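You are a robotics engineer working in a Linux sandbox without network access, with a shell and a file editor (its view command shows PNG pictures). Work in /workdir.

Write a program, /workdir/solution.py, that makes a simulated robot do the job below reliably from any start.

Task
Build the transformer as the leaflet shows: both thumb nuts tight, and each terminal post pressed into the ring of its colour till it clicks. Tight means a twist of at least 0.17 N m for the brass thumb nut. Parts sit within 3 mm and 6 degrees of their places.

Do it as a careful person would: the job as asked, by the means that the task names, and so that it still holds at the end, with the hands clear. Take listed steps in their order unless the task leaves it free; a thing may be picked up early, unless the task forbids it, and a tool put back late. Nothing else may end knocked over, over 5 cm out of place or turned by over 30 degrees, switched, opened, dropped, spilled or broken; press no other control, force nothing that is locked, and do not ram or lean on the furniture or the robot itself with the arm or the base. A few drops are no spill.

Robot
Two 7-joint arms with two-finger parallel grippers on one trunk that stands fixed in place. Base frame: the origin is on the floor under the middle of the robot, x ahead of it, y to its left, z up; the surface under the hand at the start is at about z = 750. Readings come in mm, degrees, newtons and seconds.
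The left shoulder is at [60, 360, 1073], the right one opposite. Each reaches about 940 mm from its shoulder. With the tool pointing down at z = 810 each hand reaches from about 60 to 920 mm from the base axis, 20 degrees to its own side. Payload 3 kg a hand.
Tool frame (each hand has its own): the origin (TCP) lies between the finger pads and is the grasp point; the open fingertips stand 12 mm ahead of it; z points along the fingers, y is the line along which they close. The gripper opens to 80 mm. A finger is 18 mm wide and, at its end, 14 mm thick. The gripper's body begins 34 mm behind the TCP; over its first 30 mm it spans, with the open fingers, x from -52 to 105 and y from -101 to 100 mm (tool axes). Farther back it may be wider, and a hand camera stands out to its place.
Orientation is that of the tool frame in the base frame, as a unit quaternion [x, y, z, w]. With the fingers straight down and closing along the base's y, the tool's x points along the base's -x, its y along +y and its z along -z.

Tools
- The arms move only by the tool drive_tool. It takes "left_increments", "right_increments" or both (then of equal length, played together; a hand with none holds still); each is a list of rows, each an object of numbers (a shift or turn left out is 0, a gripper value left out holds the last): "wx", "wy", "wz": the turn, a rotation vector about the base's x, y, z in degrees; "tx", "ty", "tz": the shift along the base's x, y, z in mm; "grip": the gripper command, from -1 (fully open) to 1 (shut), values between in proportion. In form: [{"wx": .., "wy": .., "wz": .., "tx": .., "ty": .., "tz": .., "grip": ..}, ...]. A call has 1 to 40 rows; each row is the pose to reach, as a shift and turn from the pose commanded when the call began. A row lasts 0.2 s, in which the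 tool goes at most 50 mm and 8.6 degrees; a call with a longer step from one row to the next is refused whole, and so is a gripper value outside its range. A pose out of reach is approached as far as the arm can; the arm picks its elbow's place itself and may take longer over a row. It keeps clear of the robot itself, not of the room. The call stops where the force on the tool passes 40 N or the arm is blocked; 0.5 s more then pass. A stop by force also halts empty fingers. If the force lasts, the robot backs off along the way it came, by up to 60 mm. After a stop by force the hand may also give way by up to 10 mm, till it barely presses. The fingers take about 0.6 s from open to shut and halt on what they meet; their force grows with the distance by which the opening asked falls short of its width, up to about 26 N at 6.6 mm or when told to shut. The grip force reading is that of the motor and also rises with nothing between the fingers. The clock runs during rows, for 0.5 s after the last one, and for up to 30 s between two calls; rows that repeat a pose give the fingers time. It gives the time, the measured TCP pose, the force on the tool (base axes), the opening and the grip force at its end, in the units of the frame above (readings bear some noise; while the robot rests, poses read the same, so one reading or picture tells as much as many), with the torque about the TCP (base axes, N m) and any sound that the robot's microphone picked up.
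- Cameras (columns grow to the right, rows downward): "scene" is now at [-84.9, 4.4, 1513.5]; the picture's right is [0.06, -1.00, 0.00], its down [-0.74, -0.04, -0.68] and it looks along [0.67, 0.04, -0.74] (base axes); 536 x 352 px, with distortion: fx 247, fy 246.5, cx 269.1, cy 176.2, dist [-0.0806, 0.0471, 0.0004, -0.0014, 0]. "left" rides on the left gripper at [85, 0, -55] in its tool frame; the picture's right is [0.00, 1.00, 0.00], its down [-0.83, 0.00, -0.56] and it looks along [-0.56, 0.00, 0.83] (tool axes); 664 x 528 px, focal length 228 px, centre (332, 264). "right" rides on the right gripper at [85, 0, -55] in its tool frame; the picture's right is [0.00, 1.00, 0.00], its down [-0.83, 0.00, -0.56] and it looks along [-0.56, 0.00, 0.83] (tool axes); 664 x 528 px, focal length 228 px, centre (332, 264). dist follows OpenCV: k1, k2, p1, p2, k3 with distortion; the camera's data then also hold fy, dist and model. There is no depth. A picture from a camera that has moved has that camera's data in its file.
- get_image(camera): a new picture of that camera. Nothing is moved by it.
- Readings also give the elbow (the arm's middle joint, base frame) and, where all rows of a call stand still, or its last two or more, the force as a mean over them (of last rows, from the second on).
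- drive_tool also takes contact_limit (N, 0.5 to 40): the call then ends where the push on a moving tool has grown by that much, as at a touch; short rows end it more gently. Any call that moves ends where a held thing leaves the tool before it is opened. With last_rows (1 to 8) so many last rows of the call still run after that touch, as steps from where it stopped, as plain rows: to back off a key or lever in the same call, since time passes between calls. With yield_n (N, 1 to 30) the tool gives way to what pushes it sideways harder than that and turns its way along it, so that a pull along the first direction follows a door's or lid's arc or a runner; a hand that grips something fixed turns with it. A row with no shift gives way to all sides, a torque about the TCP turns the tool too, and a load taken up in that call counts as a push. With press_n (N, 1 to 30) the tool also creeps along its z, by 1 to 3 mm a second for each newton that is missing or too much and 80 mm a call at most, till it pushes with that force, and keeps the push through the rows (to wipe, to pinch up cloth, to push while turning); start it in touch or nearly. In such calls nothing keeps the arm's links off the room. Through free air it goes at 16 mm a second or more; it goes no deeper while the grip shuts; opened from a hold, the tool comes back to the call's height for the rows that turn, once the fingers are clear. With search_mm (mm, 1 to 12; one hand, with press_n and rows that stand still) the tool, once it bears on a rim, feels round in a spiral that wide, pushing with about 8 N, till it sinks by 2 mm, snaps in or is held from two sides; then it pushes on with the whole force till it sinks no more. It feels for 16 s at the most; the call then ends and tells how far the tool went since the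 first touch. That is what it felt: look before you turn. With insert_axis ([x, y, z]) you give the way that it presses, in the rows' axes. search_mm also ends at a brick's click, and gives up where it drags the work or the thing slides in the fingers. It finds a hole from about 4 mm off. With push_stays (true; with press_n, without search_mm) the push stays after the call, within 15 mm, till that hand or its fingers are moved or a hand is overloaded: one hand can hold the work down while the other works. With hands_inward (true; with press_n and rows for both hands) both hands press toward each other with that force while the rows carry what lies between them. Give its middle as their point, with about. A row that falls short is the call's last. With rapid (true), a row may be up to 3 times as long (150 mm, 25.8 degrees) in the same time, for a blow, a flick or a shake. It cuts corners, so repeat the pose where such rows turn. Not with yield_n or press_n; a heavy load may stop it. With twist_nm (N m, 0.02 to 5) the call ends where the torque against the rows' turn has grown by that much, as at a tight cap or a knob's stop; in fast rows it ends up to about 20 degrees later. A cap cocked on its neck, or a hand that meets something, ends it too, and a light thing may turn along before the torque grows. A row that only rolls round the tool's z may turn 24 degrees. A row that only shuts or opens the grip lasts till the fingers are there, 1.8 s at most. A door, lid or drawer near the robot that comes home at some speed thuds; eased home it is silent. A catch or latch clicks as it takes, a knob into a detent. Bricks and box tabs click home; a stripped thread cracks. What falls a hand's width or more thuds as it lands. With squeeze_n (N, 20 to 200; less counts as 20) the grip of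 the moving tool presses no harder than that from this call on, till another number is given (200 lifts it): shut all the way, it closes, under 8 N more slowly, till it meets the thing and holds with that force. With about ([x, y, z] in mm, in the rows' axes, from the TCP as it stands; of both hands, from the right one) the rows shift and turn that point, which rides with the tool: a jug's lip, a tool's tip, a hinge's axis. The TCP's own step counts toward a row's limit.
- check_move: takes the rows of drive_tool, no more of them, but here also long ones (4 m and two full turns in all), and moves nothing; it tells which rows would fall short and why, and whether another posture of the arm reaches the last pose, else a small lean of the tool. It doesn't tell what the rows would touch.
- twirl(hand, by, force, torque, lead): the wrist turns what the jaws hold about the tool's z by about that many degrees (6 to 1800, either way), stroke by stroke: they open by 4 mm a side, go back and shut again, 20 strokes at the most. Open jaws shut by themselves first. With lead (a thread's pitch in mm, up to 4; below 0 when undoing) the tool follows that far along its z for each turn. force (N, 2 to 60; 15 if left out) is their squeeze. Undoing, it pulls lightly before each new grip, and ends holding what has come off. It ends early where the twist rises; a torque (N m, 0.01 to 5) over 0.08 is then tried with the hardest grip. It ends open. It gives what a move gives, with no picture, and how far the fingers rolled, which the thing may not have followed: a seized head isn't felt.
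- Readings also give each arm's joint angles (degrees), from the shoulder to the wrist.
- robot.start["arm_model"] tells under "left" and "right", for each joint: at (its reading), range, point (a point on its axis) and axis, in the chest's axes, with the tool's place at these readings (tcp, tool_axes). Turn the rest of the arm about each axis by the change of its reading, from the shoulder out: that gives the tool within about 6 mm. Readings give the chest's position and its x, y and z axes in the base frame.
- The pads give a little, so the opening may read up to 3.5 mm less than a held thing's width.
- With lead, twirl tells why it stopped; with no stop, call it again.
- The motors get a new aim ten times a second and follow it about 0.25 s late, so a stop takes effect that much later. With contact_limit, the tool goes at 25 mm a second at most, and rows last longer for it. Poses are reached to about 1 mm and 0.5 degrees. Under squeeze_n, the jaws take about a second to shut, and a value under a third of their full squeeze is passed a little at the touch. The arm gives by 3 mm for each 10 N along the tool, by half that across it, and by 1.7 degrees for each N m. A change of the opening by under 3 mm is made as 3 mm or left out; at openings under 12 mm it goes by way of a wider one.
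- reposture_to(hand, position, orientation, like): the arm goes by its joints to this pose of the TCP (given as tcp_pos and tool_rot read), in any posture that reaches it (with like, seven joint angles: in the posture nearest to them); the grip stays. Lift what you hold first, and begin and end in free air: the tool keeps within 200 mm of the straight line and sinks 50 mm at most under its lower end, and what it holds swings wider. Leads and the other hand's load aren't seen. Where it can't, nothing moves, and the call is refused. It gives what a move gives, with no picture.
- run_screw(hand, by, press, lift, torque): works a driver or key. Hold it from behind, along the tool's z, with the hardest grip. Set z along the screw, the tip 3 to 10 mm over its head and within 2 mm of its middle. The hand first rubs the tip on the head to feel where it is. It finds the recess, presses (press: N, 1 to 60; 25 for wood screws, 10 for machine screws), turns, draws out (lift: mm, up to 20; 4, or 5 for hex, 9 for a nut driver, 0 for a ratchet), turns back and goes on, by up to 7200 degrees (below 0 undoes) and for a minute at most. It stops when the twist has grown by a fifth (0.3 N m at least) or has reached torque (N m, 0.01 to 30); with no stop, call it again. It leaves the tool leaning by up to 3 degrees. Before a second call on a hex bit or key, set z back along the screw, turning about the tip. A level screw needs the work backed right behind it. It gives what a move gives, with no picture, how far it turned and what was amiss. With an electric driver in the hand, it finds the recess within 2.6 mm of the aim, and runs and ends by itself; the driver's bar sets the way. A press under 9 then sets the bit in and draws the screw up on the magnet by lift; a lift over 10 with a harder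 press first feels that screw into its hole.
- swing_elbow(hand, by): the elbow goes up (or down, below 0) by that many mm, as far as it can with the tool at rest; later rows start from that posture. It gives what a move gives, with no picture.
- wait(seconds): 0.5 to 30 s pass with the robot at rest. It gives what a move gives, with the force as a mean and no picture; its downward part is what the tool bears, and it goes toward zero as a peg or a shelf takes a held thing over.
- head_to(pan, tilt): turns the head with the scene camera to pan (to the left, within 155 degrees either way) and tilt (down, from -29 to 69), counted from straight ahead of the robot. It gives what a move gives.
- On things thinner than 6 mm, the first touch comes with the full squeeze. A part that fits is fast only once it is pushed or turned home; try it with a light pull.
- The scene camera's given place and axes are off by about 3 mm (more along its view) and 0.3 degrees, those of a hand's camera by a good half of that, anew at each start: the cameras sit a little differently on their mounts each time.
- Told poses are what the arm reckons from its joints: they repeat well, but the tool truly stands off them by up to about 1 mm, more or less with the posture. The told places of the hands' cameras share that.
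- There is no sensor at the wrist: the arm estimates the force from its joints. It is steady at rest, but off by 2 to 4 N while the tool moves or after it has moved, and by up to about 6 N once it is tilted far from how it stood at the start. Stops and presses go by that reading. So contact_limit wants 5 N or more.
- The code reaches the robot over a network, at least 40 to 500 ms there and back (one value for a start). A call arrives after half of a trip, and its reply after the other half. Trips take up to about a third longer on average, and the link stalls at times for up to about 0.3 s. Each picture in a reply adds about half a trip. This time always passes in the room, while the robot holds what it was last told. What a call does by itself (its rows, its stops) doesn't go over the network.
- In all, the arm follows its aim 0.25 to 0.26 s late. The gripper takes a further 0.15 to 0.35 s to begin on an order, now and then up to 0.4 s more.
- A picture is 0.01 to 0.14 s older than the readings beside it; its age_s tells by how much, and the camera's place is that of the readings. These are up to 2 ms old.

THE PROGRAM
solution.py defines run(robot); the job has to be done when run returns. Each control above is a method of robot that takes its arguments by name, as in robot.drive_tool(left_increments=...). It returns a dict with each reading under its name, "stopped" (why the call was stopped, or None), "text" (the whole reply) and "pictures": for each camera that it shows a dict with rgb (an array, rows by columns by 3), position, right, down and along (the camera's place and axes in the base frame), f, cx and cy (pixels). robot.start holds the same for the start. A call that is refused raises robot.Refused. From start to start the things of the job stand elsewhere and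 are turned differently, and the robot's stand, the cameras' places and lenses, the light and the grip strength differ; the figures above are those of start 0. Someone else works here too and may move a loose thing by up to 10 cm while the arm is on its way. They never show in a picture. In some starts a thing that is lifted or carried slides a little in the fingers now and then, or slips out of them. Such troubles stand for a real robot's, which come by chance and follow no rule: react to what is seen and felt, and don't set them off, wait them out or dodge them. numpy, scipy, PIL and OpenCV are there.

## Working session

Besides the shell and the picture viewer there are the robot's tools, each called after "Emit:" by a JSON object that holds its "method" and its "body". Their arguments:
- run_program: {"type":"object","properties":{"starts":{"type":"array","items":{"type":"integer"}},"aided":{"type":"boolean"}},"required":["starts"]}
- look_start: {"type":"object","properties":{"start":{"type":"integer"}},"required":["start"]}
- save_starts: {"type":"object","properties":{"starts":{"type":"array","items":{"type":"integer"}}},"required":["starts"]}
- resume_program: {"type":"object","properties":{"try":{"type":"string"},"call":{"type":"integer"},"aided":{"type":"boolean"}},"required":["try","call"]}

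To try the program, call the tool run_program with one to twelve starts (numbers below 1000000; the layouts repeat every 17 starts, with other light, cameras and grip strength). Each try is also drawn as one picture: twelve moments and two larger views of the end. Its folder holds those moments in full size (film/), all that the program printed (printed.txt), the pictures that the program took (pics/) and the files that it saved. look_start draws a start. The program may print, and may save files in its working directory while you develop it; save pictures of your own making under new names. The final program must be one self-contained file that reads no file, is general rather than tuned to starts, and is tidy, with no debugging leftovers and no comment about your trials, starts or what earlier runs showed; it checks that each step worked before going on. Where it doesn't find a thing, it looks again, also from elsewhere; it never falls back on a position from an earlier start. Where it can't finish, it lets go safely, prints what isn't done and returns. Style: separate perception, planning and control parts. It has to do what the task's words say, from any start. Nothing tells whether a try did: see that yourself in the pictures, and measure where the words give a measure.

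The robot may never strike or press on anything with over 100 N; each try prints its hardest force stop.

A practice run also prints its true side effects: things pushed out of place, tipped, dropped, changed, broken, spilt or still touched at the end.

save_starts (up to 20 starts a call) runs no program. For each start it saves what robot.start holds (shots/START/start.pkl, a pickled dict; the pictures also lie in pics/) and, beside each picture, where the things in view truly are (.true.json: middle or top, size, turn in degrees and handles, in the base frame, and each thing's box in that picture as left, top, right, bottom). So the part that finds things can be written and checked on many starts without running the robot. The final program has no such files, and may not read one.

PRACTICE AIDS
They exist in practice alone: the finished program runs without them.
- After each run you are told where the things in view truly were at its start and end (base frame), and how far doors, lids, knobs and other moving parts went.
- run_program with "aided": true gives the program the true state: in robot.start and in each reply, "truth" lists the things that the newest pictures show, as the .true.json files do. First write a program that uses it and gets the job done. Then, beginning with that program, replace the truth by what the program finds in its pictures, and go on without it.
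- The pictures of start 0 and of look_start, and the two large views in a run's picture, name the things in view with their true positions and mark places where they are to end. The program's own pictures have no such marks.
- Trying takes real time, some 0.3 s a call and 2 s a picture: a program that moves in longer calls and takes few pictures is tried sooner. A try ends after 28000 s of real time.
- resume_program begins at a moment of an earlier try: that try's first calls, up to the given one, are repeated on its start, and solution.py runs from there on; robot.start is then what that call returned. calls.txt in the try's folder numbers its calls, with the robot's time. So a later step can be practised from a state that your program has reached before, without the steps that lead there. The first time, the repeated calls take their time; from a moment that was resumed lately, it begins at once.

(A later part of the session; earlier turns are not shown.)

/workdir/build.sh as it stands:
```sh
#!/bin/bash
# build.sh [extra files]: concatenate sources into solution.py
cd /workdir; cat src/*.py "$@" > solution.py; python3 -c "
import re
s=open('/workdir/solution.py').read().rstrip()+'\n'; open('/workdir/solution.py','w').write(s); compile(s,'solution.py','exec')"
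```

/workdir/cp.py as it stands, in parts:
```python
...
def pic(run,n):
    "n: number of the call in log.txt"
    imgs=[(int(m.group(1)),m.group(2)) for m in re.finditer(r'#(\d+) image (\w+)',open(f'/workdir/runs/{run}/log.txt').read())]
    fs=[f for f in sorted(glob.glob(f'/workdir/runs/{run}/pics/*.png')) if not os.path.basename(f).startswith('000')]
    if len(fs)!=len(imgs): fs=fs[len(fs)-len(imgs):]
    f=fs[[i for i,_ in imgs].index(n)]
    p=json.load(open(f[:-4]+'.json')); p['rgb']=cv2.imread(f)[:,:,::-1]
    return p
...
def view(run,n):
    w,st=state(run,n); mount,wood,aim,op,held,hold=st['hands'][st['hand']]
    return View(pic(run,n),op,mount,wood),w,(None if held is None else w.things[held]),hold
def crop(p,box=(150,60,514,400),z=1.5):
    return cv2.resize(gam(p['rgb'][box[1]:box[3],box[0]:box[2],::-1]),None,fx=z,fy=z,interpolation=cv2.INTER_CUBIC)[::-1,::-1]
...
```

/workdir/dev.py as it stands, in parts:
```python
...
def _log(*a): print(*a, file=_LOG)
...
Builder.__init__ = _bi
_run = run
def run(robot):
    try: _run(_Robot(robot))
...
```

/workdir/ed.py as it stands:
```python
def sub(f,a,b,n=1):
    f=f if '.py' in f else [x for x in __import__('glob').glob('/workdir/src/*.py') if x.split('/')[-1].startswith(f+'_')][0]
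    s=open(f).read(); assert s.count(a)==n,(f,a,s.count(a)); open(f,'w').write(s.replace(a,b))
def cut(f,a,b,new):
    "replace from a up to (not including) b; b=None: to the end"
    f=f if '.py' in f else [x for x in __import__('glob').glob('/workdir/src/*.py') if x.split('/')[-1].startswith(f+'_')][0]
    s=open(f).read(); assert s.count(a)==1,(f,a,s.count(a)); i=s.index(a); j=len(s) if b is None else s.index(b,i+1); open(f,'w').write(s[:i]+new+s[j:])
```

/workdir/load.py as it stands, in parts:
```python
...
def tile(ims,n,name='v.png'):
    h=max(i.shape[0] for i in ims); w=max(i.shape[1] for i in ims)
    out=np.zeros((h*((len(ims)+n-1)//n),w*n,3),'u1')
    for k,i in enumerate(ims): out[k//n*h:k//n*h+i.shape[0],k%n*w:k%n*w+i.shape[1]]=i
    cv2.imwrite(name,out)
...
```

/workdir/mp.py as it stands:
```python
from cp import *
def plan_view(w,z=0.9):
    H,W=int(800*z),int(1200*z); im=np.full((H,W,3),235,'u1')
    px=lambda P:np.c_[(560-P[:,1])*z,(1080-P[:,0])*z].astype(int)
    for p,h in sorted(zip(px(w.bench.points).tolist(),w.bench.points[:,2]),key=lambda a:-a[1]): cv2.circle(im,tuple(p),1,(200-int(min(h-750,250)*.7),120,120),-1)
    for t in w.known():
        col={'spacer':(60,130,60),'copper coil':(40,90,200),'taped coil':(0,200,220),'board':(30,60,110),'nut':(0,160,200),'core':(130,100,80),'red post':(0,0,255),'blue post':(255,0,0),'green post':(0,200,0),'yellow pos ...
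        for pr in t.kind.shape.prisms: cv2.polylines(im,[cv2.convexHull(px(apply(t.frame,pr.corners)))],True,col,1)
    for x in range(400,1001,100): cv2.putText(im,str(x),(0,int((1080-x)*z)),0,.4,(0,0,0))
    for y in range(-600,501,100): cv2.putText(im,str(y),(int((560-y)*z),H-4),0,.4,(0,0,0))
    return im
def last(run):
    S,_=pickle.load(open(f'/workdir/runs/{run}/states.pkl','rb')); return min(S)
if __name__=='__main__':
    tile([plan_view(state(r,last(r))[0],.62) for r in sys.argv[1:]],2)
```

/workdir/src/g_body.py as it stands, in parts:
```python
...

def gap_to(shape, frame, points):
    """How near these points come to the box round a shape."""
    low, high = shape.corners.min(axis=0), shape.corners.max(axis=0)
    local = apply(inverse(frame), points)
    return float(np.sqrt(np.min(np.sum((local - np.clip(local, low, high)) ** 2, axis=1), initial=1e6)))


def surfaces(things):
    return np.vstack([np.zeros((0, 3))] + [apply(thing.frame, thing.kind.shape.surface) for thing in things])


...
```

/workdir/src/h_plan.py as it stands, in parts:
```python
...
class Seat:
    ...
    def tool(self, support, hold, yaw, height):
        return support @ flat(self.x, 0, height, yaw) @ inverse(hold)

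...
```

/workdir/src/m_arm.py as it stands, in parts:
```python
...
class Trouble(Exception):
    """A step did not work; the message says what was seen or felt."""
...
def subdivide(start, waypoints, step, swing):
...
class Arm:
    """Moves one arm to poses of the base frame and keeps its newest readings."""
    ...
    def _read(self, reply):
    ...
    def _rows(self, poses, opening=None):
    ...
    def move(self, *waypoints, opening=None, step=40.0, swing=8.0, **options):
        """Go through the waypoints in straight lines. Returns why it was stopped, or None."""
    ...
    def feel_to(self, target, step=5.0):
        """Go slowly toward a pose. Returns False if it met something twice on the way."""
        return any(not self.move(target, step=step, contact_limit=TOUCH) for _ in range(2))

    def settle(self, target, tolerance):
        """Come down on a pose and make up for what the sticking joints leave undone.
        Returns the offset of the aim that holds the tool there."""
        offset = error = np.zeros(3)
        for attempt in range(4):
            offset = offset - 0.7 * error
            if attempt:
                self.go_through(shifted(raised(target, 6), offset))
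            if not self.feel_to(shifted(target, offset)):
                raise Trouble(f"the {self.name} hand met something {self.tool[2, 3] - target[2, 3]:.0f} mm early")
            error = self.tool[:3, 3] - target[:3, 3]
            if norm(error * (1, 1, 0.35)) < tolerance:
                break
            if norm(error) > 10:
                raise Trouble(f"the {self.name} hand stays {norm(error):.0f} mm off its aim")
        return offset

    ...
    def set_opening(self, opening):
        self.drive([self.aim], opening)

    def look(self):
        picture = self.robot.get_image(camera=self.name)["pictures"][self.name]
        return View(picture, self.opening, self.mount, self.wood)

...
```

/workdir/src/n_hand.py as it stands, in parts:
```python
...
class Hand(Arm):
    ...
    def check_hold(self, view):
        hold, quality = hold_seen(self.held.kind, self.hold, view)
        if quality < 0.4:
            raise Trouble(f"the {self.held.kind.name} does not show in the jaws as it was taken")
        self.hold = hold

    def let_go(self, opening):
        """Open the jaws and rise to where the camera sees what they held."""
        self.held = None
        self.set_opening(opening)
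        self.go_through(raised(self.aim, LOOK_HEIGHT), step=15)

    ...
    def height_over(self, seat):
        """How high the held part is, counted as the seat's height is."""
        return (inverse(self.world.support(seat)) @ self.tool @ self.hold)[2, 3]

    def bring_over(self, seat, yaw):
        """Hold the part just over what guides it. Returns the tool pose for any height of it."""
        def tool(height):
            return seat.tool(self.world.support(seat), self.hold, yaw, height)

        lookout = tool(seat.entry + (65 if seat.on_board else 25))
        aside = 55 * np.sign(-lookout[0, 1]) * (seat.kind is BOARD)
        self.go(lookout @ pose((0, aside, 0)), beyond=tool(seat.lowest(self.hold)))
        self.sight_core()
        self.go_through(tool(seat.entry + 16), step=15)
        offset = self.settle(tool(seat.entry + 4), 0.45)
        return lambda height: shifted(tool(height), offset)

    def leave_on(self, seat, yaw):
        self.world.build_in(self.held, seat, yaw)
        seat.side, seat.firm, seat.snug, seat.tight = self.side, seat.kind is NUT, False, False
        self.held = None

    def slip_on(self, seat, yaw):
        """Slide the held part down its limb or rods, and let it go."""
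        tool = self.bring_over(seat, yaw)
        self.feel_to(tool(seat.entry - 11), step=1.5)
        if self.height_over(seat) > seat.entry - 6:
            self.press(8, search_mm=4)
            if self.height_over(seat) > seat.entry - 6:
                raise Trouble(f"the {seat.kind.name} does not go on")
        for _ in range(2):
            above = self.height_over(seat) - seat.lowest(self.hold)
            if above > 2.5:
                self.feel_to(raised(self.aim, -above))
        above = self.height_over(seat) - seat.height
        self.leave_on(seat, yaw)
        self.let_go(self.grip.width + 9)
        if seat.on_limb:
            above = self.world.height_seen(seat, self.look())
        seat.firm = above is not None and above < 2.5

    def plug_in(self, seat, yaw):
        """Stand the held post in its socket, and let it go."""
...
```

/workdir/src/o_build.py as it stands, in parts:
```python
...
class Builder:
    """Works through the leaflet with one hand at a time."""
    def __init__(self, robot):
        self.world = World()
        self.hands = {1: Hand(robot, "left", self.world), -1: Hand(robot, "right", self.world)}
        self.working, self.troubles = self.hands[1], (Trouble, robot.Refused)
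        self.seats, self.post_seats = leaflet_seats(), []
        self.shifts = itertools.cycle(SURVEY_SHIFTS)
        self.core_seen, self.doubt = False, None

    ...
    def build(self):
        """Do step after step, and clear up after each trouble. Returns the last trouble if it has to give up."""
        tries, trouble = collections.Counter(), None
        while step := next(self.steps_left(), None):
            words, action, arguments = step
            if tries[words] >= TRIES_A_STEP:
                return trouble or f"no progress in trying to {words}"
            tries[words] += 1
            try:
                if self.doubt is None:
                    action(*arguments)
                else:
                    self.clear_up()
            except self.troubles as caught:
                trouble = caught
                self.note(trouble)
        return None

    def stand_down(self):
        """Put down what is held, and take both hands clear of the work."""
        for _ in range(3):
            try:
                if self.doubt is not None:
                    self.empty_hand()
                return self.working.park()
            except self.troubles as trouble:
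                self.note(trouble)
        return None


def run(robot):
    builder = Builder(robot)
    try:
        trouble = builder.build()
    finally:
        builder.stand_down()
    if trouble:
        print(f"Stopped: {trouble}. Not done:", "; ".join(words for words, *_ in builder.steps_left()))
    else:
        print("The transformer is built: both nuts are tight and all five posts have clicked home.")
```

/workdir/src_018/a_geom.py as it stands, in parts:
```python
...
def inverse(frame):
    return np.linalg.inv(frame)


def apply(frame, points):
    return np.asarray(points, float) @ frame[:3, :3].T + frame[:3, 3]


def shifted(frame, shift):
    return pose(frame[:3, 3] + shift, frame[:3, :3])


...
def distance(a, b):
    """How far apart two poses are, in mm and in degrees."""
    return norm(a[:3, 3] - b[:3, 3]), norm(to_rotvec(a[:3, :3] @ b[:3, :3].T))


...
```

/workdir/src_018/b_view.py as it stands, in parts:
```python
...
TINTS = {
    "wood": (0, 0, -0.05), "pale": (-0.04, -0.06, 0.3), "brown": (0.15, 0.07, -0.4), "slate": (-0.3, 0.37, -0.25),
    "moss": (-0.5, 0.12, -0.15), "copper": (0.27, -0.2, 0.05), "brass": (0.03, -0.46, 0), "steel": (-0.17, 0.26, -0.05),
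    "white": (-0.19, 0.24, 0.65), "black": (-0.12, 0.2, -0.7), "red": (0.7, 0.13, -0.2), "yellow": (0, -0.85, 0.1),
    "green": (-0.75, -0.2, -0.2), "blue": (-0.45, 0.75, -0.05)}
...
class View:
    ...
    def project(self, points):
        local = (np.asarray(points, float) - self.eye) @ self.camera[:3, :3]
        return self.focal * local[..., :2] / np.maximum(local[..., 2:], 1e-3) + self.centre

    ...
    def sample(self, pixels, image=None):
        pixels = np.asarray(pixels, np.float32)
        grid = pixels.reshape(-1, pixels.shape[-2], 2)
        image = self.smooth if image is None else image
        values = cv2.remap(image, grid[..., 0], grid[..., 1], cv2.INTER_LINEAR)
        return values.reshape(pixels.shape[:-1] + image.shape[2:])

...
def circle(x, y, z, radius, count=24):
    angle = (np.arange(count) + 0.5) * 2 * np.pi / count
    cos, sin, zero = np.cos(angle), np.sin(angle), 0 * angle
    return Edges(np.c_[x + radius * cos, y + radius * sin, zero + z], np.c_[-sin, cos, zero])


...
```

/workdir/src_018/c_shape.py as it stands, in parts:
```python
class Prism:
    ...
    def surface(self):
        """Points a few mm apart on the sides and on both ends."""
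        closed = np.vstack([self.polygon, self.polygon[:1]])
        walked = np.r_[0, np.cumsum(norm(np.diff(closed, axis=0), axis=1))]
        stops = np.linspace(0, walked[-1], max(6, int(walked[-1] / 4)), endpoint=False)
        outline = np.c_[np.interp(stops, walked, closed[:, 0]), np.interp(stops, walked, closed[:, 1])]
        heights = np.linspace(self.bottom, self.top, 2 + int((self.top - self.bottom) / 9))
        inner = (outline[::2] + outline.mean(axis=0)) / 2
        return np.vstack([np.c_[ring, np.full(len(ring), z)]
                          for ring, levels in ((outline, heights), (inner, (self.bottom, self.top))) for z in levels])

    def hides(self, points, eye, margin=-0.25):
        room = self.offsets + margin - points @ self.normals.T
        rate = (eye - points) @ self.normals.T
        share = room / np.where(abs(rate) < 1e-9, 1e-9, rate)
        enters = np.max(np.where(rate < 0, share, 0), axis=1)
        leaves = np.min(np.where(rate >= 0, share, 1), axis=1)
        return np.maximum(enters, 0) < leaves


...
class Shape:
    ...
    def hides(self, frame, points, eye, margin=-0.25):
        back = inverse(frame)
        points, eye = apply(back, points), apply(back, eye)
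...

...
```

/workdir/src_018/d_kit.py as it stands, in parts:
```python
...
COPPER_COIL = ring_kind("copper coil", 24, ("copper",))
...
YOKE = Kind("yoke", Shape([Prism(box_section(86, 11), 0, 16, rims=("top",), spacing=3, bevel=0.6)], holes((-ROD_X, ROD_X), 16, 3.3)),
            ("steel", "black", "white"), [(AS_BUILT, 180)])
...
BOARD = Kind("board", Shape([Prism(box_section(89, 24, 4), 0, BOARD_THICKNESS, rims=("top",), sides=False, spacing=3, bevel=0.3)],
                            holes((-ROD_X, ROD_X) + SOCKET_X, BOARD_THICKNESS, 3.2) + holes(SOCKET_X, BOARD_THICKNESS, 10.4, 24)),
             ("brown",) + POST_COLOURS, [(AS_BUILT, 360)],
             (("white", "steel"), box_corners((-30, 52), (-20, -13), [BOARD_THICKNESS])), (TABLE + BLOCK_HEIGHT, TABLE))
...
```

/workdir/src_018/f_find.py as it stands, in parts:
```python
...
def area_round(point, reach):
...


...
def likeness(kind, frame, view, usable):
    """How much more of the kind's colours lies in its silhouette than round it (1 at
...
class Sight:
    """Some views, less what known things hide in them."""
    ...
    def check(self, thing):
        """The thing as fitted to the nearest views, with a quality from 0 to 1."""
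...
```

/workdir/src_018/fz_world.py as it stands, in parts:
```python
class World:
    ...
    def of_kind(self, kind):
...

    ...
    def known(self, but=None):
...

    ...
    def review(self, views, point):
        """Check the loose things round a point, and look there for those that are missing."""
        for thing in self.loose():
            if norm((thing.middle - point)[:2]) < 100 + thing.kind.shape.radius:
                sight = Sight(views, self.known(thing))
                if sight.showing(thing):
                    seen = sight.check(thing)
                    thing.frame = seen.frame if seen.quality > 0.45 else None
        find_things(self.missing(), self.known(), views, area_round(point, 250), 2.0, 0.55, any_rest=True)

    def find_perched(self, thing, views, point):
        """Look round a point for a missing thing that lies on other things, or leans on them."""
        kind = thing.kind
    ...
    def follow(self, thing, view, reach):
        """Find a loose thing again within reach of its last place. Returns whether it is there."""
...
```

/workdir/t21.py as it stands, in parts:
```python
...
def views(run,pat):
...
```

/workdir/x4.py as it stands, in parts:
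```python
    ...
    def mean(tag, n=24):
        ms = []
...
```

```bash
cd /workdir && cp -r src src_025 && python3 - <<'E'
from ed import *
cut('c','        heights = np.linspace(self.bottom, self.top, 2 +','    def hides(self, points, eye, margin=-0.25):\n        room','''        heights = np.linspace(self.bottom, self.top, 2 + int((self.top - self.bottom) / 9))
        spans = (np.linspace(low, high, 3 + int((high - low) / 12))[1:-1] for low, high in zip(closed.min(axis=0), closed.max(axis=0)))
        inner = np.array(list(itertools.product(*spans)))
        return np.vstack([np.c_[ring, np.full(len(ring), z)]
                          for ring, levels in ((outline, heights), (inner, (self.bottom, self.top))) for z in levels])

''')
cut('g','def gap_to(','def surfaces(','''def gap_to(shape, frame, points):
    """How near these points come to the box round a shape; below 0, how deep they lie in it."""
    local = apply(inverse(frame), points)
    beyond = np.maximum(shape.corners.min(axis=0) - local, local - shape.corners.max(axis=0))
    return float(np.min(norm(np.maximum(beyond, 0), axis=1) + np.minimum(beyond.max(axis=1), 0), initial=1e3))


''')
cut('m','            if not self.feel_to(shifted(target, offset)):','        return offset','''            arrived = self.feel_to(shifted(target, offset))
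            error = self.tool[:3, 3] - target[:3, 3]
            if not arrived or norm(error) > 3:
                raise Trouble(f"the {self.name} hand met something {norm(error):.0f} mm short of its aim")
            if norm(error * (1, 1, 0.35)) < tolerance:
                break
''')
sub('n','(seat.kind is BOARD)','(seat.kind in (YOKE, BOARD))')
sub('n','''        above = self.height_over(seat) - seat.height
        self.leave_on(seat, yaw)
        self.let_go(self.grip.width + 9)
''','''        above = self.height_over(seat) - seat.height
        if above > 4 and not seat.on_limb:
            self.check_hold(self.look())
            self.move(tool(seat.entry + 4), step=2, swing=1)
            raise Trouble(f"the {seat.kind.name} sticks {above:.0f} mm above its seat")
        self.leave_on(seat, yaw)
        self.let_go(self.grip.width + 9)
''')
sub('o','''        self.working, self.troubles = self.hands[1], (Trouble, robot.Refused)
''','''        self.working = self.hands[1]
''')
sub('o','except self.troubles as caught','except Exception as caught')
sub('o','except self.troubles as trouble','except Exception as trouble')
sub('o','''    try:
        trouble = builder.build()
    finally:
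        builder.stand_down()
''','''    trouble = builder.build()
    builder.stand_down()
''')
sub('fz','''area_round(point, 250), 2.0, 0.55, any_rest=True)
''','''area_round(point, 250), 2.0, 0.55, any_rest=True)
        for fixture in self.fixtures:
            self.follow(fixture, views[-1], 120)
''')
sub('dev.py','''_run = run
''','''_note = Builder.note
def _nt(b, t):
    if not isinstance(t, Trouble): _log('TROUBLE EXC', ''.join(traceback.format_exception(type(t), t, t.__traceback__))[-900:])
    _note(b, t)
Builder.note = _nt
_run = run
''')
open('stress.py','w').write('''

# ---- development stress test: lets things fall on their way (not part of the final program)
_CHANCE = dict(spacer=.3, coil=.4, yoke=.8, sleeve=.6, board=.8, nut=.6, post=.3)
_RNG, _DONE = [], collections.Counter()
_gt = Arm.go_through
def _go_through(a, *way, **k):
    if not _RNG: _RNG.append(np.random.default_rng(int(abs(a.robot.start['right_tcp_pos'][0] * 10 + a.robot.start['left_tcp_pos'][1] * 1000))))
    held = getattr(a, 'held', None)
    if held and k.get('step') == 45 and not _DONE[id(held)] and len(way) > 4:
        _DONE[id(held)] += 1
        if _RNG[0].random() < _CHANCE[held.kind.name.split()[-1]]:
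            poses = subdivide(a.aim, way, 45, 8)[:36]
            cut = int(_RNG[0].integers(2, max(3, min(len(poses) - 4, 12))))
            poses = list(itertools.takewhile(lambda p: distance(p, a.aim)[1] < 170, poses[:cut + 3]))
            rows = a._rows(poses)
            for r in list(rows.values())[0][-3:]: r['grip'] = float(1 - 2 * min(a.opening + 14, 80) / 80)
            _log(f'STRESS drop {held.kind.name}')
            a._read(a.robot.drive_tool(**rows)); a.aim = a.tool
            a.set_opening(0)
            raise Trouble('the held thing left the tool')
    return _gt(a, *way, **k)
Arm.go_through = _go_through
''')
E
grep -h -B1 "ADVANCE" runs/01[5-9]*/log.txt runs/02*/log.txt >/dev/null; for f in runs/01[5-9]*/log.txt runs/02*/log.txt; do grep -E "^ height|ADVANCE" $f | grep -B1 ADVANCE | grep height; done | grep -E "seat (95|111|125)" | awk '{d=$2-$4; printf "%s:%.1f ",$4,d}'; echo; ./build.sh dev.py; cat t30.py; export OMP_NUM_THREADS=1; time python3 t30.py 025_start1 | tail -32
```

```text
95.0:0.6 111.0:0.5 111.0:0.8 125.0:-0.5 95.0:0.8 111.0:-0.3 111.0:0.3 125.0:0.1 95.0:0.9 111.0:0.3 111.0:0.6 95.0:0.0 111.0:1.8 111.0:-0.2 125.0:0.9 95.0:0.0 111.0:0.8 111.0:1.1 125.0:-0.3 95.0:2.8 111.0:0.7 111.0:0.8 125.0:0.8 95.0:1.5 111.0:0.5 111.0:0.5 125.0:0.2 95.0:23.3 111.0:0.6 111.0:24.7 111.0:0.4 125.0:-0.5 95.0:1.2 111.0:0.4 111.0:0.8 125.0:0.0 95.0:26.5 111.0:0.4 111.0:0.9 125.0:0.2 95.0:2.5 111.0:1.1 111.0:-0.1 125.0:0.6 95.0:1.4 111.0:0.9 111.0:0.4 125.0:0.3 
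from mp import *
import time,os
def simulate(W,done=0,full=False):
    out=[]
    seats=leaflet_seats()+[Seat(POSTS[c],x,8,18) for c,x in zip(POST_COLOURS,SOCKET_X)]
    for seat in seats:
        c=[t for t in W.of_kind(seat.kind) if t.seat is None and t.frame is not None]
        if not c: continue
        txt=seat.kind.name[:3]+':'; t0=time.time()
        for k in range(8):
            p=next_move(W,c,seat)
            if not p: txt+='NONE'; W.build_in(c[0],seat,0); break
            txt+='' if p.thing in c else '!'+p.thing.kind.name[:3]; g=p.grip; sd='LR'[p.side<0]
            d=f'T{g.along}' if isinstance(g,Touch) else (f'y{g.yaw}' if seat.on_board and g.yaw%180 else '')+(f'l{g.lean:.0f}' if g.lean else '')+(f's{g.skew:.0f}' if g.skew else '')+(f'a{g.along:.0f}' if g.along else '')+(f'r{g.roll:.0f}' if g.roll else '')+(f'g{g.gap:.0f}' if g.gap<7 else '')
            if p.spot is not None: txt+=f'{sd}{d}>'; p.thing.frame=p.spot@p.thing.rest.pose
            elif p.trail: txt+=f'{sd}{d}~{len(p.trail)*15-15}>'; p.thing.frame=p.trail[-1][1]@p.thing.rest.pose
            else:
                txt+=f'{sd}{d}'+(f'({p.cost:.0f})' if p.cost>25 else ''); W.build_in(p.thing,seat,0); break
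        else: txt+='LOOP'; W.build_in(c[0],seat,0)
        out.append(txt+(f'[{time.time()-t0:.0f}s]' if time.time()-t0>5 else ''))
        if seat.kind is YOKE and not full: break
    return ' '.join(o for o in out if not re.fullmatch(r'...:[LR](l-15|l-50)?(>[LR](l-50)?)?',o))
def first(run):
    S,_=pickle.load(open(f'/workdir/runs/{run}/states.pkl','rb')); return max(k for k in S if k<0)
if __name__=='__main__':
    for r in sys.argv[1:]: print(r,simulate(state(r,first(r))[0],full=True),flush=True)
025_start1 spa:L(27) yok:Ll-15a78~90>L[6s] sle:Rl-30r-6>R[7s] red:Rl-50(33) gre:Ry90l-42>Rl-50
real	0m18.413s
user	0m17.892s
sys	0m0.224s
```

```bash
cd /workdir && python3 - <<'E'
from ed import *
sub('n','if above > 4 and not seat.on_limb:','if above > 4 and seat.kind in (YOKE, BOARD):')
E
./build.sh dev.py stress.py
```

```text
(no output)
```

Emit:
{"method": "run_program", "body": {"starts": [10,14,8,11], "aided": true}}

```text
start 10: the program ran to its end; ended at 1056 s after 647 calls; force stops 0; side effects: none; picture: runs/026_start10/film.png
truly, at the start (base frame, mm): transformer core middle [703.0, 6.0, 820.0], turned -86.0 degrees; green spacer middle [503.0, 73.0, 755.0], turned 56.0 degrees; green spacer middle [559.0, 191.0, 755.0], turned 107.0 degrees; bare copper coil middle [684.0, 360.0, 762.0], turned -129.0 degrees; bare copper coil middle [894.0, 278.0, 762.0], turned 27.0 degrees; green spacer middle [665.0, 146.0, 755.0], turned -180.0 degrees; green spacer middle [436.0, 198.0, 755.0], turned 155.0 degrees; taped coil middle [647.0, 238.0, 760.0], turned -141.0 degrees; taped coil middle [786.0, 182.0, 760.0], turned -144.0 degrees; core yoke middle [828.0, 4.0, 758.0], turned -99.0 degrees; porcelain sleeve middle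 [586.0, 5.0, 757.0], turned -91.0 degrees; porcelain sleeve middle [571.0, -133.0, 757.0], turned 61.0 degrees; terminal board middle [806.0, -281.0, 766.0], turned -98.0 degrees; brass thumb nut middle [549.0, -54.0, 757.0], turned -168.0 degrees; brass thumb nut middle [777.0, -451.0, 757.0], turned 28.0 degrees; green terminal post middle [502.0, -11.0, 757.0], turned -19.0 degrees
truly, at the end (base frame, mm): transformer core middle [703.0, 6.0, 820.0], turned -86.0 degrees; green spacer middle [705.0, -29.0, 783.0], turned -177.0 degrees; green spacer middle [701.0, 41.0, 783.0], turned -177.0 degrees; bare copper coil middle [701.0, 42.0, 800.0], turned -86.0 degrees; bare copper coil middle [705.0, -29.0, 800.0], turned 94.0 degrees; green spacer middle [700.0, 40.0, 817.0], turned -176.0 degrees; green spacer middle [705.0, -29.0, 817.0], turned -86.0 degrees; taped coil middle [705.0, -29.0, 832.0], turned -176.0 degrees; taped coil middle [700.0, 40.0, 832.0], turned -86.0 degrees; core yoke middle [702.0, 5.0, 853.0], turned -86.0 degrees; porcelain sleeve middle [708.0, -69.0, 868.0], turned -26.0 degrees; porcelain sleeve middle [698.0, 81.0, 868.0], turned 26.0 degrees; terminal board middle [754.0, -159.0, 758.0], turned -97.0 degrees; brass thumb nut middle [549.0, -54.0, 757.0], turned -168.0 degrees; brass thumb nut middle [777.0, -451.0, 757.0], turned 28.0 degrees; green terminal post middle [502.0, -11.0, 757.0], turned -19.0 degrees
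Stopped: the board is not where it was. Not done: put on the board; put on the left nut at 133 mm; put on the right nut at 133 mm; turn down the right nut at 133 mm; tighten the left nut at 133 mm; tighten the right nut at 133 mm; put the posts into their rings

start 14: the program ran to its end; ended at 1389 s after 667 calls; force stops 0; side effects: none; picture: runs/026_start14/film.png
truly, at the start (base frame, mm): transformer core middle [533.0, 55.0, 820.0], turned -138.0 degrees; green spacer middle [727.0, -27.0, 755.0], turned 136.0 degrees; green spacer middle [716.0, 175.0, 755.0], turned 84.0 degrees; bare copper coil middle [688.0, 96.0, 762.0], turned 46.0 degrees; bare copper coil middle [460.0, 274.0, 762.0], turned 33.0 degrees; green spacer middle [569.0, 423.0, 755.0], turned 39.0 degrees; green spacer middle [826.0, 216.0, 755.0], turned 25.0 degrees; taped coil middle [618.0, 253.0, 760.0], turned 70.0 degrees; taped coil middle [783.0, 315.0, 760.0], turned -99.0 degrees; core yoke middle [809.0, 41.0, 758.0], turned -94.0 degrees; porcelain sleeve middle [687.0, -95.0, 757.0], turned 72.0 degrees; porcelain sleeve middle [606.0, -358.0, 757.0], turned 110.0 degrees; terminal board middle [814.0, -245.0, 766.0], turned -89.0 degrees; brass thumb nut middle [746.0, -382.0, 757.0], turned 10.0 degrees; brass thumb nut middle [419.0, -315.0, 757.0], turned 57.0 degrees; green terminal post middle [560.0, -147.0, 757.0], turned 3.0 degrees
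truly, at the end (base frame, mm): transformer core middle [533.0, 55.0, 820.0], turned -138.0 degrees; green spacer middle [507.0, 31.0, 783.0], turned 42.0 degrees; green spacer middle [559.0, 78.0, 783.0], turned 42.0 degrees; bare copper coil middle [558.0, 78.0, 800.0], turned 42.0 degrees; bare copper coil middle [507.0, 33.0, 800.0], turned 42.0 degrees; green spacer middle [559.0, 78.0, 817.0], turned -138.0 degrees; green spacer middle [507.0, 33.0, 817.0], turned 132.0 degrees; taped coil middle [507.0, 33.0, 832.0], turned 132.0 degrees; taped coil middle [559.0, 78.0, 832.0], turned 132.0 degrees; core yoke middle [532.0, 55.0, 853.0], turned -138.0 degrees; terminal board middle [533.0, 56.0, 879.0], turned -138.0 degrees; brass thumb nut middle [590.0, 106.0, 890.0], turned 92.0 degrees; brass thumb nut middle [476.0, 5.0, 890.0], turned -58.0 degrees; green terminal post middle [517.0, 41.0, 888.0], turned -93.0 degrees; black terminal post middle [566.0, 85.0, 888.0], turned -109.0 degrees; blue terminal post middle [501.0, 26.0, 888.0], turned 86.0 degrees
The transformer is built: both nuts are tight and all five posts have clicked home.

start 8: the program ran to its end; ended at 1843 s after 780 calls; force stops 0; side effects: none; picture: runs/026_start8/film.png
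truly, at the start (base frame, mm): transformer core middle [648.0, 47.0, 820.0], turned -91.0 degrees; green spacer middle [645.0, 278.0, 755.0], turned -121.0 degrees; green spacer middle [464.0, 350.0, 755.0], turned 102.0 degrees; bare copper coil middle [768.0, 264.0, 762.0], turned 138.0 degrees; bare copper coil middle [679.0, 402.0, 762.0], turned 127.0 degrees; green spacer middle [532.0, 177.0, 755.0], turned -109.0 degrees; green spacer middle [522.0, 13.0, 755.0], turned 95.0 degrees; taped coil middle [587.0, 436.0, 760.0], turned 98.0 degrees; taped coil middle [406.0, 188.0, 760.0], turned -6.0 degrees; core yoke middle [741.0, 110.0, 758.0], turned -89.0 degrees; porcelain sleeve middle [604.0, -119.0, 757.0], turned -172.0 degrees; porcelain sleeve middle [590.0, -206.0, 757.0], turned -5.0 degrees; terminal board middle [712.0, -235.0, 766.0], turned -88.0 degrees; brass thumb nut middle [709.0, -100.0, 757.0], turned 159.0 degrees; brass thumb nut middle [604.0, -375.0, 757.0], turned -92.0 degrees; green terminal post middle [451.0, 17.0, 757.0], turned 36.0 degrees
truly, at the end (base frame, mm): transformer core middle [647.0, 47.0, 820.0], turned -92.0 degrees; green spacer middle [649.0, 82.0, 783.0], turned 179.0 degrees; green spacer middle [646.0, 12.0, 817.0], turned 89.0 degrees; bare copper coil middle [649.0, 82.0, 800.0], turned 88.0 degrees; bare copper coil middle [646.0, 12.0, 800.0], turned 178.0 degrees; green spacer middle [646.0, 12.0, 783.0], turned -1.0 degrees; green spacer middle [648.0, 81.0, 817.0], turned -1.0 degrees; taped coil middle [649.0, 81.0, 832.0], turned 89.0 degrees; taped coil middle [646.0, 12.0, 832.0], turned 178.0 degrees; core yoke middle [647.0, 47.0, 853.0], turned -91.0 degrees; porcelain sleeve middle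 [646.0, -29.0, 868.0], turned 68.0 degrees; terminal board middle [647.0, 46.0, 879.0], turned -91.0 degrees; brass thumb nut middle [650.0, 123.0, 890.0], turned 68.0 degrees; brass thumb nut middle [645.0, -29.0, 890.0], turned -37.0 degrees; green terminal post middle [647.0, 24.0, 888.0], turned -163.0 degrees; black terminal post middle [649.0, 90.0, 888.0], turned -44.0 degrees
The transformer is built: both nuts are tight and all five posts have clicked home.

start 11: the program ran to its end; ended at 1710 s after 844 calls; force stops 0; side effects: none; picture: runs/026_start11/film.png
truly, at the start (base frame, mm): transformer core middle [704.0, -123.0, 820.0], turned -102.0 degrees; green spacer middle [653.0, 287.0, 755.0], turned -136.0 degrees; green spacer middle [533.0, 179.0, 755.0], turned 54.0 degrees; bare copper coil middle [568.0, -167.0, 762.0], turned -177.0 degrees; bare copper coil middle [524.0, 58.0, 762.0], turned 27.0 degrees; green spacer middle [634.0, 105.0, 755.0], turned -140.0 degrees; green spacer middle [615.0, 199.0, 755.0], turned 102.0 degrees; taped coil middle [752.0, 191.0, 760.0], turned -170.0 degrees; taped coil middle [770.0, 62.0, 760.0], turned 133.0 degrees; core yoke middle [494.0, -38.0, 758.0], turned 15.0 degrees; porcelain sleeve middle [588.0, -347.0, 757.0], turned -31.0 degrees; porcelain sleeve middle [759.0, -570.0, 757.0], turned 173.0 degrees; terminal board middle [728.0, -380.0, 766.0], turned -90.0 degrees; brass thumb nut middle [797.0, -289.0, 757.0], turned 27.0 degrees; brass thumb nut middle [559.0, -498.0, 757.0], turned -67.0 degrees; green terminal post middle [680.0, -365.0, 757.0], turned 85.0 degrees
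truly, at the end (base frame, mm): transformer core middle [704.0, -123.0, 820.0], turned -102.0 degrees; green spacer middle [697.0, -157.0, 817.0], turned 78.0 degrees; green spacer middle [696.0, -158.0, 783.0], turned 168.0 degrees; bare copper coil middle [711.0, -89.0, 800.0], turned 168.0 degrees; bare copper coil middle [697.0, -157.0, 800.0], turned -12.0 degrees; green spacer middle [711.0, -89.0, 783.0], turned 78.0 degrees; green spacer middle [712.0, -89.0, 817.0], turned -12.0 degrees; taped coil middle [711.0, -89.0, 832.0], turned 78.0 degrees; taped coil middle [697.0, -157.0, 832.0], turned -12.0 degrees; core yoke middle [704.0, -122.0, 853.0], turned 78.0 degrees; porcelain sleeve middle [688.0, -198.0, 868.0], turned -108.0 degrees; terminal board middle [704.0, -123.0, 879.0], turned -102.0 degrees; brass thumb nut middle [720.0, -49.0, 890.0], turned -8.0 degrees; brass thumb nut middle [688.0, -197.0, 890.0], turned -99.0 degrees; green terminal post middle [700.0, -145.0, 888.0], turned -117.0 degrees; black terminal post middle [713.0, -80.0, 888.0], turned -77.0 degrees
The transformer is built: both nuts are tight and all five posts have clicked home.
```

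```bash
cd /workdir && cat > ev <<'E'
#!/bin/bash
# ev run : the eventful lines of a log
grep -E -A${2:-0} "STRESS|TROUBLE|perched|SURVEY|OFF|False|STOP.*(40 N|left the|blocked)|rest[12]" runs/$1/log.txt | grep -v "^--" | sed -e 's/TROUBLE the held thing left the tool//' -e 's/  */ /g' | grep -v '^$' | cut -c1-170 | uniq
E
chmod +x ev; for s in 10 14 8 11; do echo "== $s"; ./ev 026_start$s | head -48; done
```

```text
== 10
SURVEY missing []
 core False q0.16 [848.8 6.2 750. ] -91.3
STRESS drop spacer
 follow block 120 False q0.00 [ 805.6 -279.7 750. ] -97.6 rest0
STRESS drop copper coil
 follow block 120 False q0.00 [ 805.6 -279.7 750. ] -97.6 rest0
STRESS drop copper coil
 follow block 120 False q0.00 [ 805.6 -279.7 750. ] -97.6 rest0
STRESS drop taped coil
 follow block 120 False q0.00 [ 805.6 -279.7 750. ] -97.6 rest0
STRESS drop sleeve
 follow block 120 False q0.00 [ 805.6 -279.7 750. ] -97.6 rest0
STRESS drop board
 review missing ['board'] OFF[('terminal board', [750.0, -159.0, 758.0], 3)]
SURVEY board q0.81 missing ['board']
 perched board q0.39 [ 758.6 -158.2 754. ] -103.6
 follow board 121 False q0.39 [ 758.6 -158.2 754. ] -103.6 rest0 TRUE[-8.6 -0.8 0. ] tilt3
 follow board 220 False q0.39 [ 758.6 -158.2 754. ] -103.6 rest0 TRUE[-8.6 -0.8 0. ] tilt3
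TROUBLE the board is not where it was
 review missing ['board'] OFF[('terminal board', [750.0, -159.0, 758.0], 3)]
SURVEY board q0.39 missing ['board']
 perched board q0.45 [ 740.6 -164.5 778. ] -96.1
TROUBLE the jaws read 0 mm on the board
 review missing ['board'] OFF[('terminal board', [750.0, -159.0, 758.0], 3)]
SURVEY board q0.55 missing []
TROUBLE the jaws read 0 mm on the board
 review missing ['board'] OFF[('terminal board', [750.0, -159.0, 758.0], 3)]
SURVEY board q0.58 missing ['board']
 perched board q0.45 [ 740.4 -162.1 778. ] -96.0
SURVEY board q0.45 missing []
TROUBLE there is no way to get at a board
 follow block 120 False q0.83 [ 805.6 -280. 750. ] -97.5 rest0
 review missing [] OFF[('terminal board', [750.0, -159.0, 758.0], 3)]
TROUBLE the jaws read 0 mm on the board
 review missing ['board'] OFF[('terminal board', [750.0, -159.0, 758.0], 3)]
TROUBLE the right arm has no clear way
 review missing [] OFF[('terminal board', [750.0, -159.0, 758.0], 3)]
TROUBLE the jaws read 0 mm on the board
 review missing [] OFF[('terminal board', [754.0, -159.0, 758.0], 3)]
 follow board 121 False q0.59 [ 750. -160.3 762. ] -98.5 rest0 TRUE[ 4. 1.3 -8. ] tilt3
 follow board 220 False q0.59 [ 750. -160.3 762. ] -98.5 rest0 TRUE[ 4. 1.3 -8. ] tilt3
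TROUBLE the board is not where it was
 review missing [] OFF[('terminal board', [754.0, -159.0, 758.0], 3)]
 follow board 121 False q0.61 [ 750.2 -159.9 762. ] -98.5 rest0 TRUE[ 3.8 0.9 -8. ] tilt3
 follow board 220 False q0.61 [ 750.2 -159.9 762. ] -98.5 rest0 TRUE[ 3.8 0.9 -8. ] tilt3
TROUBLE the board is not where it was
 review missing [] OFF[('terminal board', [754.0, -159.0, 758.0], 3)]
== 14
SURVEY missing []
 follow copper coil 64 False q0.86 [689.1 95.9 750. ] 46.1 rest0 TRUE[-1.1 0.1 0. ] tilt0
 follow copper coil 220 False q0.86 [689.1 95.9 750. ] 46.1 rest0 TRUE[-1.1 0.1 0. ] tilt0
TROUBLE the copper coil is not where it was
 follow block 120 False q0.00 [ 814.1 -244.8 750. ] -89.4 rest0
STRESS drop copper coil
 follow block 120 False q0.00 [ 814.1 -244.8 750. ] -89.4 rest0
STRESS drop yoke
 follow block 120 False q0.00 [ 814.1 -244.8 750. ] -89.4 rest0
STRESS drop sleeve
 follow block 120 False q0.00 [ 814.1 -244.8 750. ] -89.4 rest0
STRESS drop sleeve
 follow block 120 False q0.00 [ 814.1 -244.8 750. ] -89.4 rest0
STRESS drop board
STRESS drop nut
TIGHTEN left 76.0 (255, False)
STRESS drop yellow post
STRESS drop blue post
== 8
SURVEY yellow post q0.57 missing []
STRESS drop spacer
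 follow block 120 False q0.00 [ 711. -235.2 750. ] -87.9 rest0
 follow copper coil 64 False q0.90 [765.3 263.3 750. ] 47.9 rest0 TRUE[2.7 0.7 0. ] tilt0
 follow copper coil 220 False q0.90 [765.3 263.3 750. ] 47.9 rest0 TRUE[2.7 0.7 0. ] tilt0
TROUBLE the copper coil is not where it was
 follow block 120 False q0.00 [ 711. -235.2 750. ] -87.9 rest0
 review missing [] OFF[('green spacer', [483.0, -59.0, 755.0], 0)]
 follow spacer 62 False q0.85 [521.4 13.3 750. ] 4.7 rest0 TRUE[-38.4 -72.3 0. ] tilt0
STRESS drop taped coil
 follow block 120 False q0.00 [ 711. -235.2 750. ] -87.9 rest0
STRESS drop yoke
 follow block 120 False q0.00 [ 711. -235.2 750. ] -87.9 rest0
STRESS drop sleeve
 follow block 120 False q0.00 [ 711. -235.2 750. ] -87.9 rest0
STRESS drop board
 #376 t690 r 14r [ 614.5 -176.3 795.6] F [-2.4 1.2 1.3] op 34.8 STOP stopped in row 5 (right hand): the held thing left the tool
 follow block 120 False q0.72 [ 710.2 -234.7 750. ] -88.0 rest0
SURVEY yoke q0.59; rack q0.91; yellow post q0.57 missing ['rack']
 perched rack q0.91 None
STRESS drop nut
TIGHTEN right 76.0 (315, False)
 resists False
STRESS drop red post
STRESS drop green post
 follow block 120 False q0.72 [ 710.1 -235.4 750. ] -87.9 rest0
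 follow green post 50 True q0.81 [473.7 33.3 750. ] 3.4 rest1 TRUE[ 0.3 -0.3 0. ] tilt180
 follow green post 80 False q0.81 [490. 25. 750.] 15.0 rest1 TRUE[ 0. 11. -7.] tilt90
TROUBLE the green post is not where it was
 follow block 120 False q0.72 [ 710.1 -235.4 750. ] -87.9 rest0
TROUBLE the right arm has no clear way
 follow block 120 False q0.68 [ 710. -233.3 750. ] -88.0 rest0
STRESS drop blue post
== 11
SURVEY missing []
STRESS drop spacer
 follow block 120 False q0.00 [ 728.7 -379.8 750. ] -89.9 rest0
STRESS drop copper coil
 follow block 120 False q0.00 [ 728.7 -379.8 750. ] -89.9 rest0
 follow copper coil 64 False q0.86 [630.1 -60.8 750. ] 32.6 rest0 TRUE[-73.1 -29.2 0. ] tilt0
 follow copper coil 64 False q0.82 [556.9 -89.2 750. ] 30.7 rest0 TRUE[ 0.1 -0.8 0. ] tilt0
 follow copper coil 220 False q0.82 [556.9 -89.2 750. ] 30.7 rest0 TRUE[ 0.1 -0.8 0. ] tilt0
TROUBLE the copper coil is not where it was
 follow block 120 False q0.00 [ 728.7 -379.8 750. ] -89.9 rest0
STRESS drop spacer
 follow block 120 False q0.00 [ 728.7 -379.8 750. ] -89.9 rest0
STRESS drop sleeve
 follow block 120 False q0.00 [ 728.7 -379.8 750. ] -89.9 rest0
STRESS drop board
 review missing ['green post'] OFF[('terminal board', [692.0, -348.0, 762.0], 21), ('green terminal post', [674.0, -365.0, 757.0], 91)]
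SURVEY board q0.58; green post q0.75 missing ['green post']
 perched green post q0.41 [ 697.5 -360.9 760.2] -107.3
 follow board 121 False q0.58 [ 681.5 -350.1 762. ] -95.6 rest0 TRUE[10.5 2.1 -4. ] tilt21
 follow board 220 False q0.58 [ 681.5 -350.1 762. ] -95.6 rest0 TRUE[10.5 2.1 -4. ] tilt21
TROUBLE the board is not where it was
 review missing ['green post'] OFF[('terminal board', [692.0, -348.0, 762.0], 21), ('green terminal post', [674.0, -365.0, 757.0], 91)]
SURVEY board q0.56; green post q0.41 missing ['green post']
 perched green post q0.43 [ 694.2 -360.2 761.2] -76.5
 follow board 121 False q0.56 [ 686.8 -349.5 762. ] 92.7 rest0 TRUE[ 5.2 1.5 -4. ] tilt21
 follow board 220 False q0.56 [ 686.8 -349.5 762. ] 92.7 rest0 TRUE[ 5.2 1.5 -4. ] tilt21
TROUBLE the board is not where it was
 review missing ['board'] OFF[('terminal board', [692.0, -348.0, 762.0], 21), ('green terminal post', [674.0, -365.0, 757.0], 91)]
 review missing ['green post'] OFF[('green terminal post', [674.0, -365.0, 757.0], 91)]
SURVEY green post q0.43 missing ['green post']
 perched green post q0.47 [ 693.6 -358. 760.2] -79.6
TROUBLE the jaws read 22 mm on the board
 review missing ['board', 'green post'] OFF[('terminal board', [711.0, -346.0, 762.0], 20), ('green terminal post', [691.0, -364.0, 757.0], 90)]
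 review missing ['green post'] OFF[('green terminal post', [691.0, -364.0, 757.0], 90)]
SURVEY green post q0.47 missing ['green post']
 perched green post q0.47 [ 712.4 -355.5 760.2] -78.2
TROUBLE the jaws read 0 mm on the board
 follow block 120 False q0.89 [ 749.4 -379.5 750. ] -86.2 rest0
 review missing ['board'] OFF[('terminal board', [748.0, -349.0, 754.0], 0)]
TIGHTEN right 76.0 (315, False)
 resists False
STRESS drop yellow post
 follow block 120 False q0.74 [ 791.5 -384.8 750. ] -105.5 rest0
 follow yellow post 50 True q0.95 [ 466.6 -189.4 750. ] 0.0 rest1
 follow yellow post 80 False q0.95 [ 540. -150. 750.] 165.0 rest1
TROUBLE the yellow post is not where it was
 follow block 120 False q0.74 [ 791.5 -384.8 750. ] -105.5 rest0
STRESS drop green post
```

```bash
cd /workdir && export OMP_NUM_THREADS=1; for r in 026_start14 026_start8 026_start11; do grep -B3 "follow copper coil 64 False" runs/$r/log.txt | grep -E "image|TAKE|follow"; done; grep -B12 "jaws read 0 mm on the copper" runs/025_start4/log.txt | cut -c1-200
```

```text
TAKE left copper coil [689.1  95.9 750. ] 46.1 yaw0 l0.0 s0.0 r0.0 a0 g7 
  #74 image left
 follow copper coil 64 False q0.86 [689.1  95.9 750. ] 46.1 rest0 TRUE[-1.1  0.1  0. ] tilt0
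TAKE left copper coil [765.3 263.3 750. ] 47.9 yaw0 l0.0 s0.0 r0.0 a0 g7 
  #81 image left
 follow copper coil 64 False q0.90 [765.3 263.3 750. ] 47.9 rest0 TRUE[2.7 0.7 0. ] tilt0
TAKE left copper coil [630.1 -60.8 750. ] 32.6 yaw90 l0.0 s0.0 r0.0 a0 g7 
  #112 image left
 follow copper coil 64 False q0.86 [630.1 -60.8 750. ] 32.6 rest0 TRUE[-73.1 -29.2   0. ] tilt0
  #116 image left
 follow copper coil 64 False q0.82 [556.9 -89.2 750. ] 30.7 rest0 TRUE[ 0.1 -0.8  0. ] tilt0
  #63 image right
 seen_on q0.95 -0.3
ADVANCE after #63 the left copper coil at 38 mm
  #65 t118 r 30r  [ 469.2 -520.7 1070.2] F [-1.   1.  -0.5] op 58.8 
TAKE left copper coil [720.1 421.  750. ] 14.7 yaw180 l0.0 s0.0 r0.0 a0 g7 
  #67 t122 l 19r  [720.3 420.9 829.6] F [-1.1  0.3  0. ] op 64.3 
  #68 image left
 follow copper coil 64 True q0.84 [720.3 420.8 750. ] 14.8 rest0 TRUE[-0.3 -0.8  0. ] tilt0
  #69 t124 l 2r  [720.4 421.1 804.3] F [-0.3 -0.2 -0.4] op 64.3 
  #70 t126 l 6r {'contact_limit': 14.0} [720.2 421.1 774.4] F [-1.9 -0.3  0.6] op 64.3 
 settled err [-0.1  0.3 -0.1] off [0. 0. 0.]
  #71 t127 l 1r  [720.2 421.1 774.4] F [-1.9 -0.3  0.6] op 0.0 
TROUBLE the jaws read 0 mm on the copper coil
```

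```bash
cd /workdir && export OMP_NUM_THREADS=1; cat > t31.py <<'E'
from cp import *
ims=[]
for run,n in (('026_start14',74),('026_start8',81),('026_start11',116),('025_start4',68)):
    v,w,_,_=view(run,n)
    t=min(w.of_kind(COPPER_COIL),key=lambda t:norm(t.middle-v.tool[:3,3]))
    s=Sight([v],w.known(t)); c=s.check(t)
    print(run,v.wood,c.quality,likeness(t.kind,t.frame,v,s.usable[0]))
    px=v.project(apply(t.frame,circle(0,0,24,19).points)); logs=np.log(v.sample(px)+4)
    print(np.median(np.c_[logs[:,0]-logs[:,1],logs[:,2]-logs[:,1],logs.mean(1)],0)-v.wood, collections.Counter(list(TINTS)[v.labels[int(y),int(x)]] for x,y in px))
    ims.append(crop(pic(run,n),z=1.2))
    pal=np.array([(150,120,80),(230,200,150),(90,40,20),(70,90,120),(60,130,60),(255,90,0),(200,160,0),(150,150,150),(255,255,255),(0,0,0),(255,0,0),(255,255,0),(0,255,0),(0,0,255)],'u1')
    ims.append(cv2.resize(pal[v.labels][60:400,150:514,::-1],None,fx=1.2,fy=1.2,interpolation=0)[::-1,::-1])
tile(ims,4)
E
python3 t31.py; sed -n '/jaws read 0 mm on the copper/,+14p' runs/025_start4/log.txt | cut -c1-200
```

```text
026_start14 [ 0.26 -0.37  4.61] 0.534426820119951 (0.31370073556900024, 1.0)
[0.14 0.04 0.19] Counter({'wood': 18, 'brown': 5, 'copper': 1})
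026_start8 [ 0.31 -0.31  4.52] 0.5370798699269156 (0.259409099817276, 1.0)
[0.12 0.1  0.22] Counter({'wood': 18, 'brown': 5, 'copper': 1})
026_start11 [ 0.24 -0.31  4.47] 0.49664436425299985 (0.2976866662502289, 1.0)
[0.15 0.02 0.33] Counter({'wood': 20, 'copper': 3, 'brown': 1})
025_start4 [ 0.3  -0.41  4.53] 0.8393441750661085 (0.8242124915122986, 1.0)
[ 0.27 -0.2  -0.11] Counter({'copper': 24})
TROUBLE the jaws read 0 mm on the copper coil
CLEAR [720.2 421.1 774.4]
  #72 t128 l 1r  [720.2 421.1 774.4] F [-1.9 -0.2  0.5] op 0.0 
  #73 t130 l 1r  [720.2 421.1 774.4] F [-1.9 -0.3  0.5] op 64.3 
  #74 t131 l 6r  [720.  420.9 829.5] F [-0.7  0.2 -1.5] op 64.3 
  #76 t133 l 5r  [720.4 420.8 911.8] F [-0.8  0.6 -0.1] op 64.3 
  #77 t134 l 3r  [680.1 421.1 959.8] F [ 0.2  2.1 -0.1] op 79.9 
  #78 image left
 review missing [] 
ADVANCE after #78 the left copper coil at 38 mm
TAKE left copper coil [709.  255.6 750. ] 1.8 yaw90 l0.0 s0.0 r0.0 a0 g7 
  #80 t139 l 14r  [709.4 255.8 829.3] F [-1.1  1.3  0.9] op 64.1 
  #81 image left
 follow copper coil 64 True q0.84 [708.7 255.3 750. ] 1.6 rest0 TRUE[-0.7 -0.3  0. ] tilt0
  #82 t140 l 2r  [708.5 254.6 804.3] F [-0.3  0.7 -0.4] op 64.1 
```

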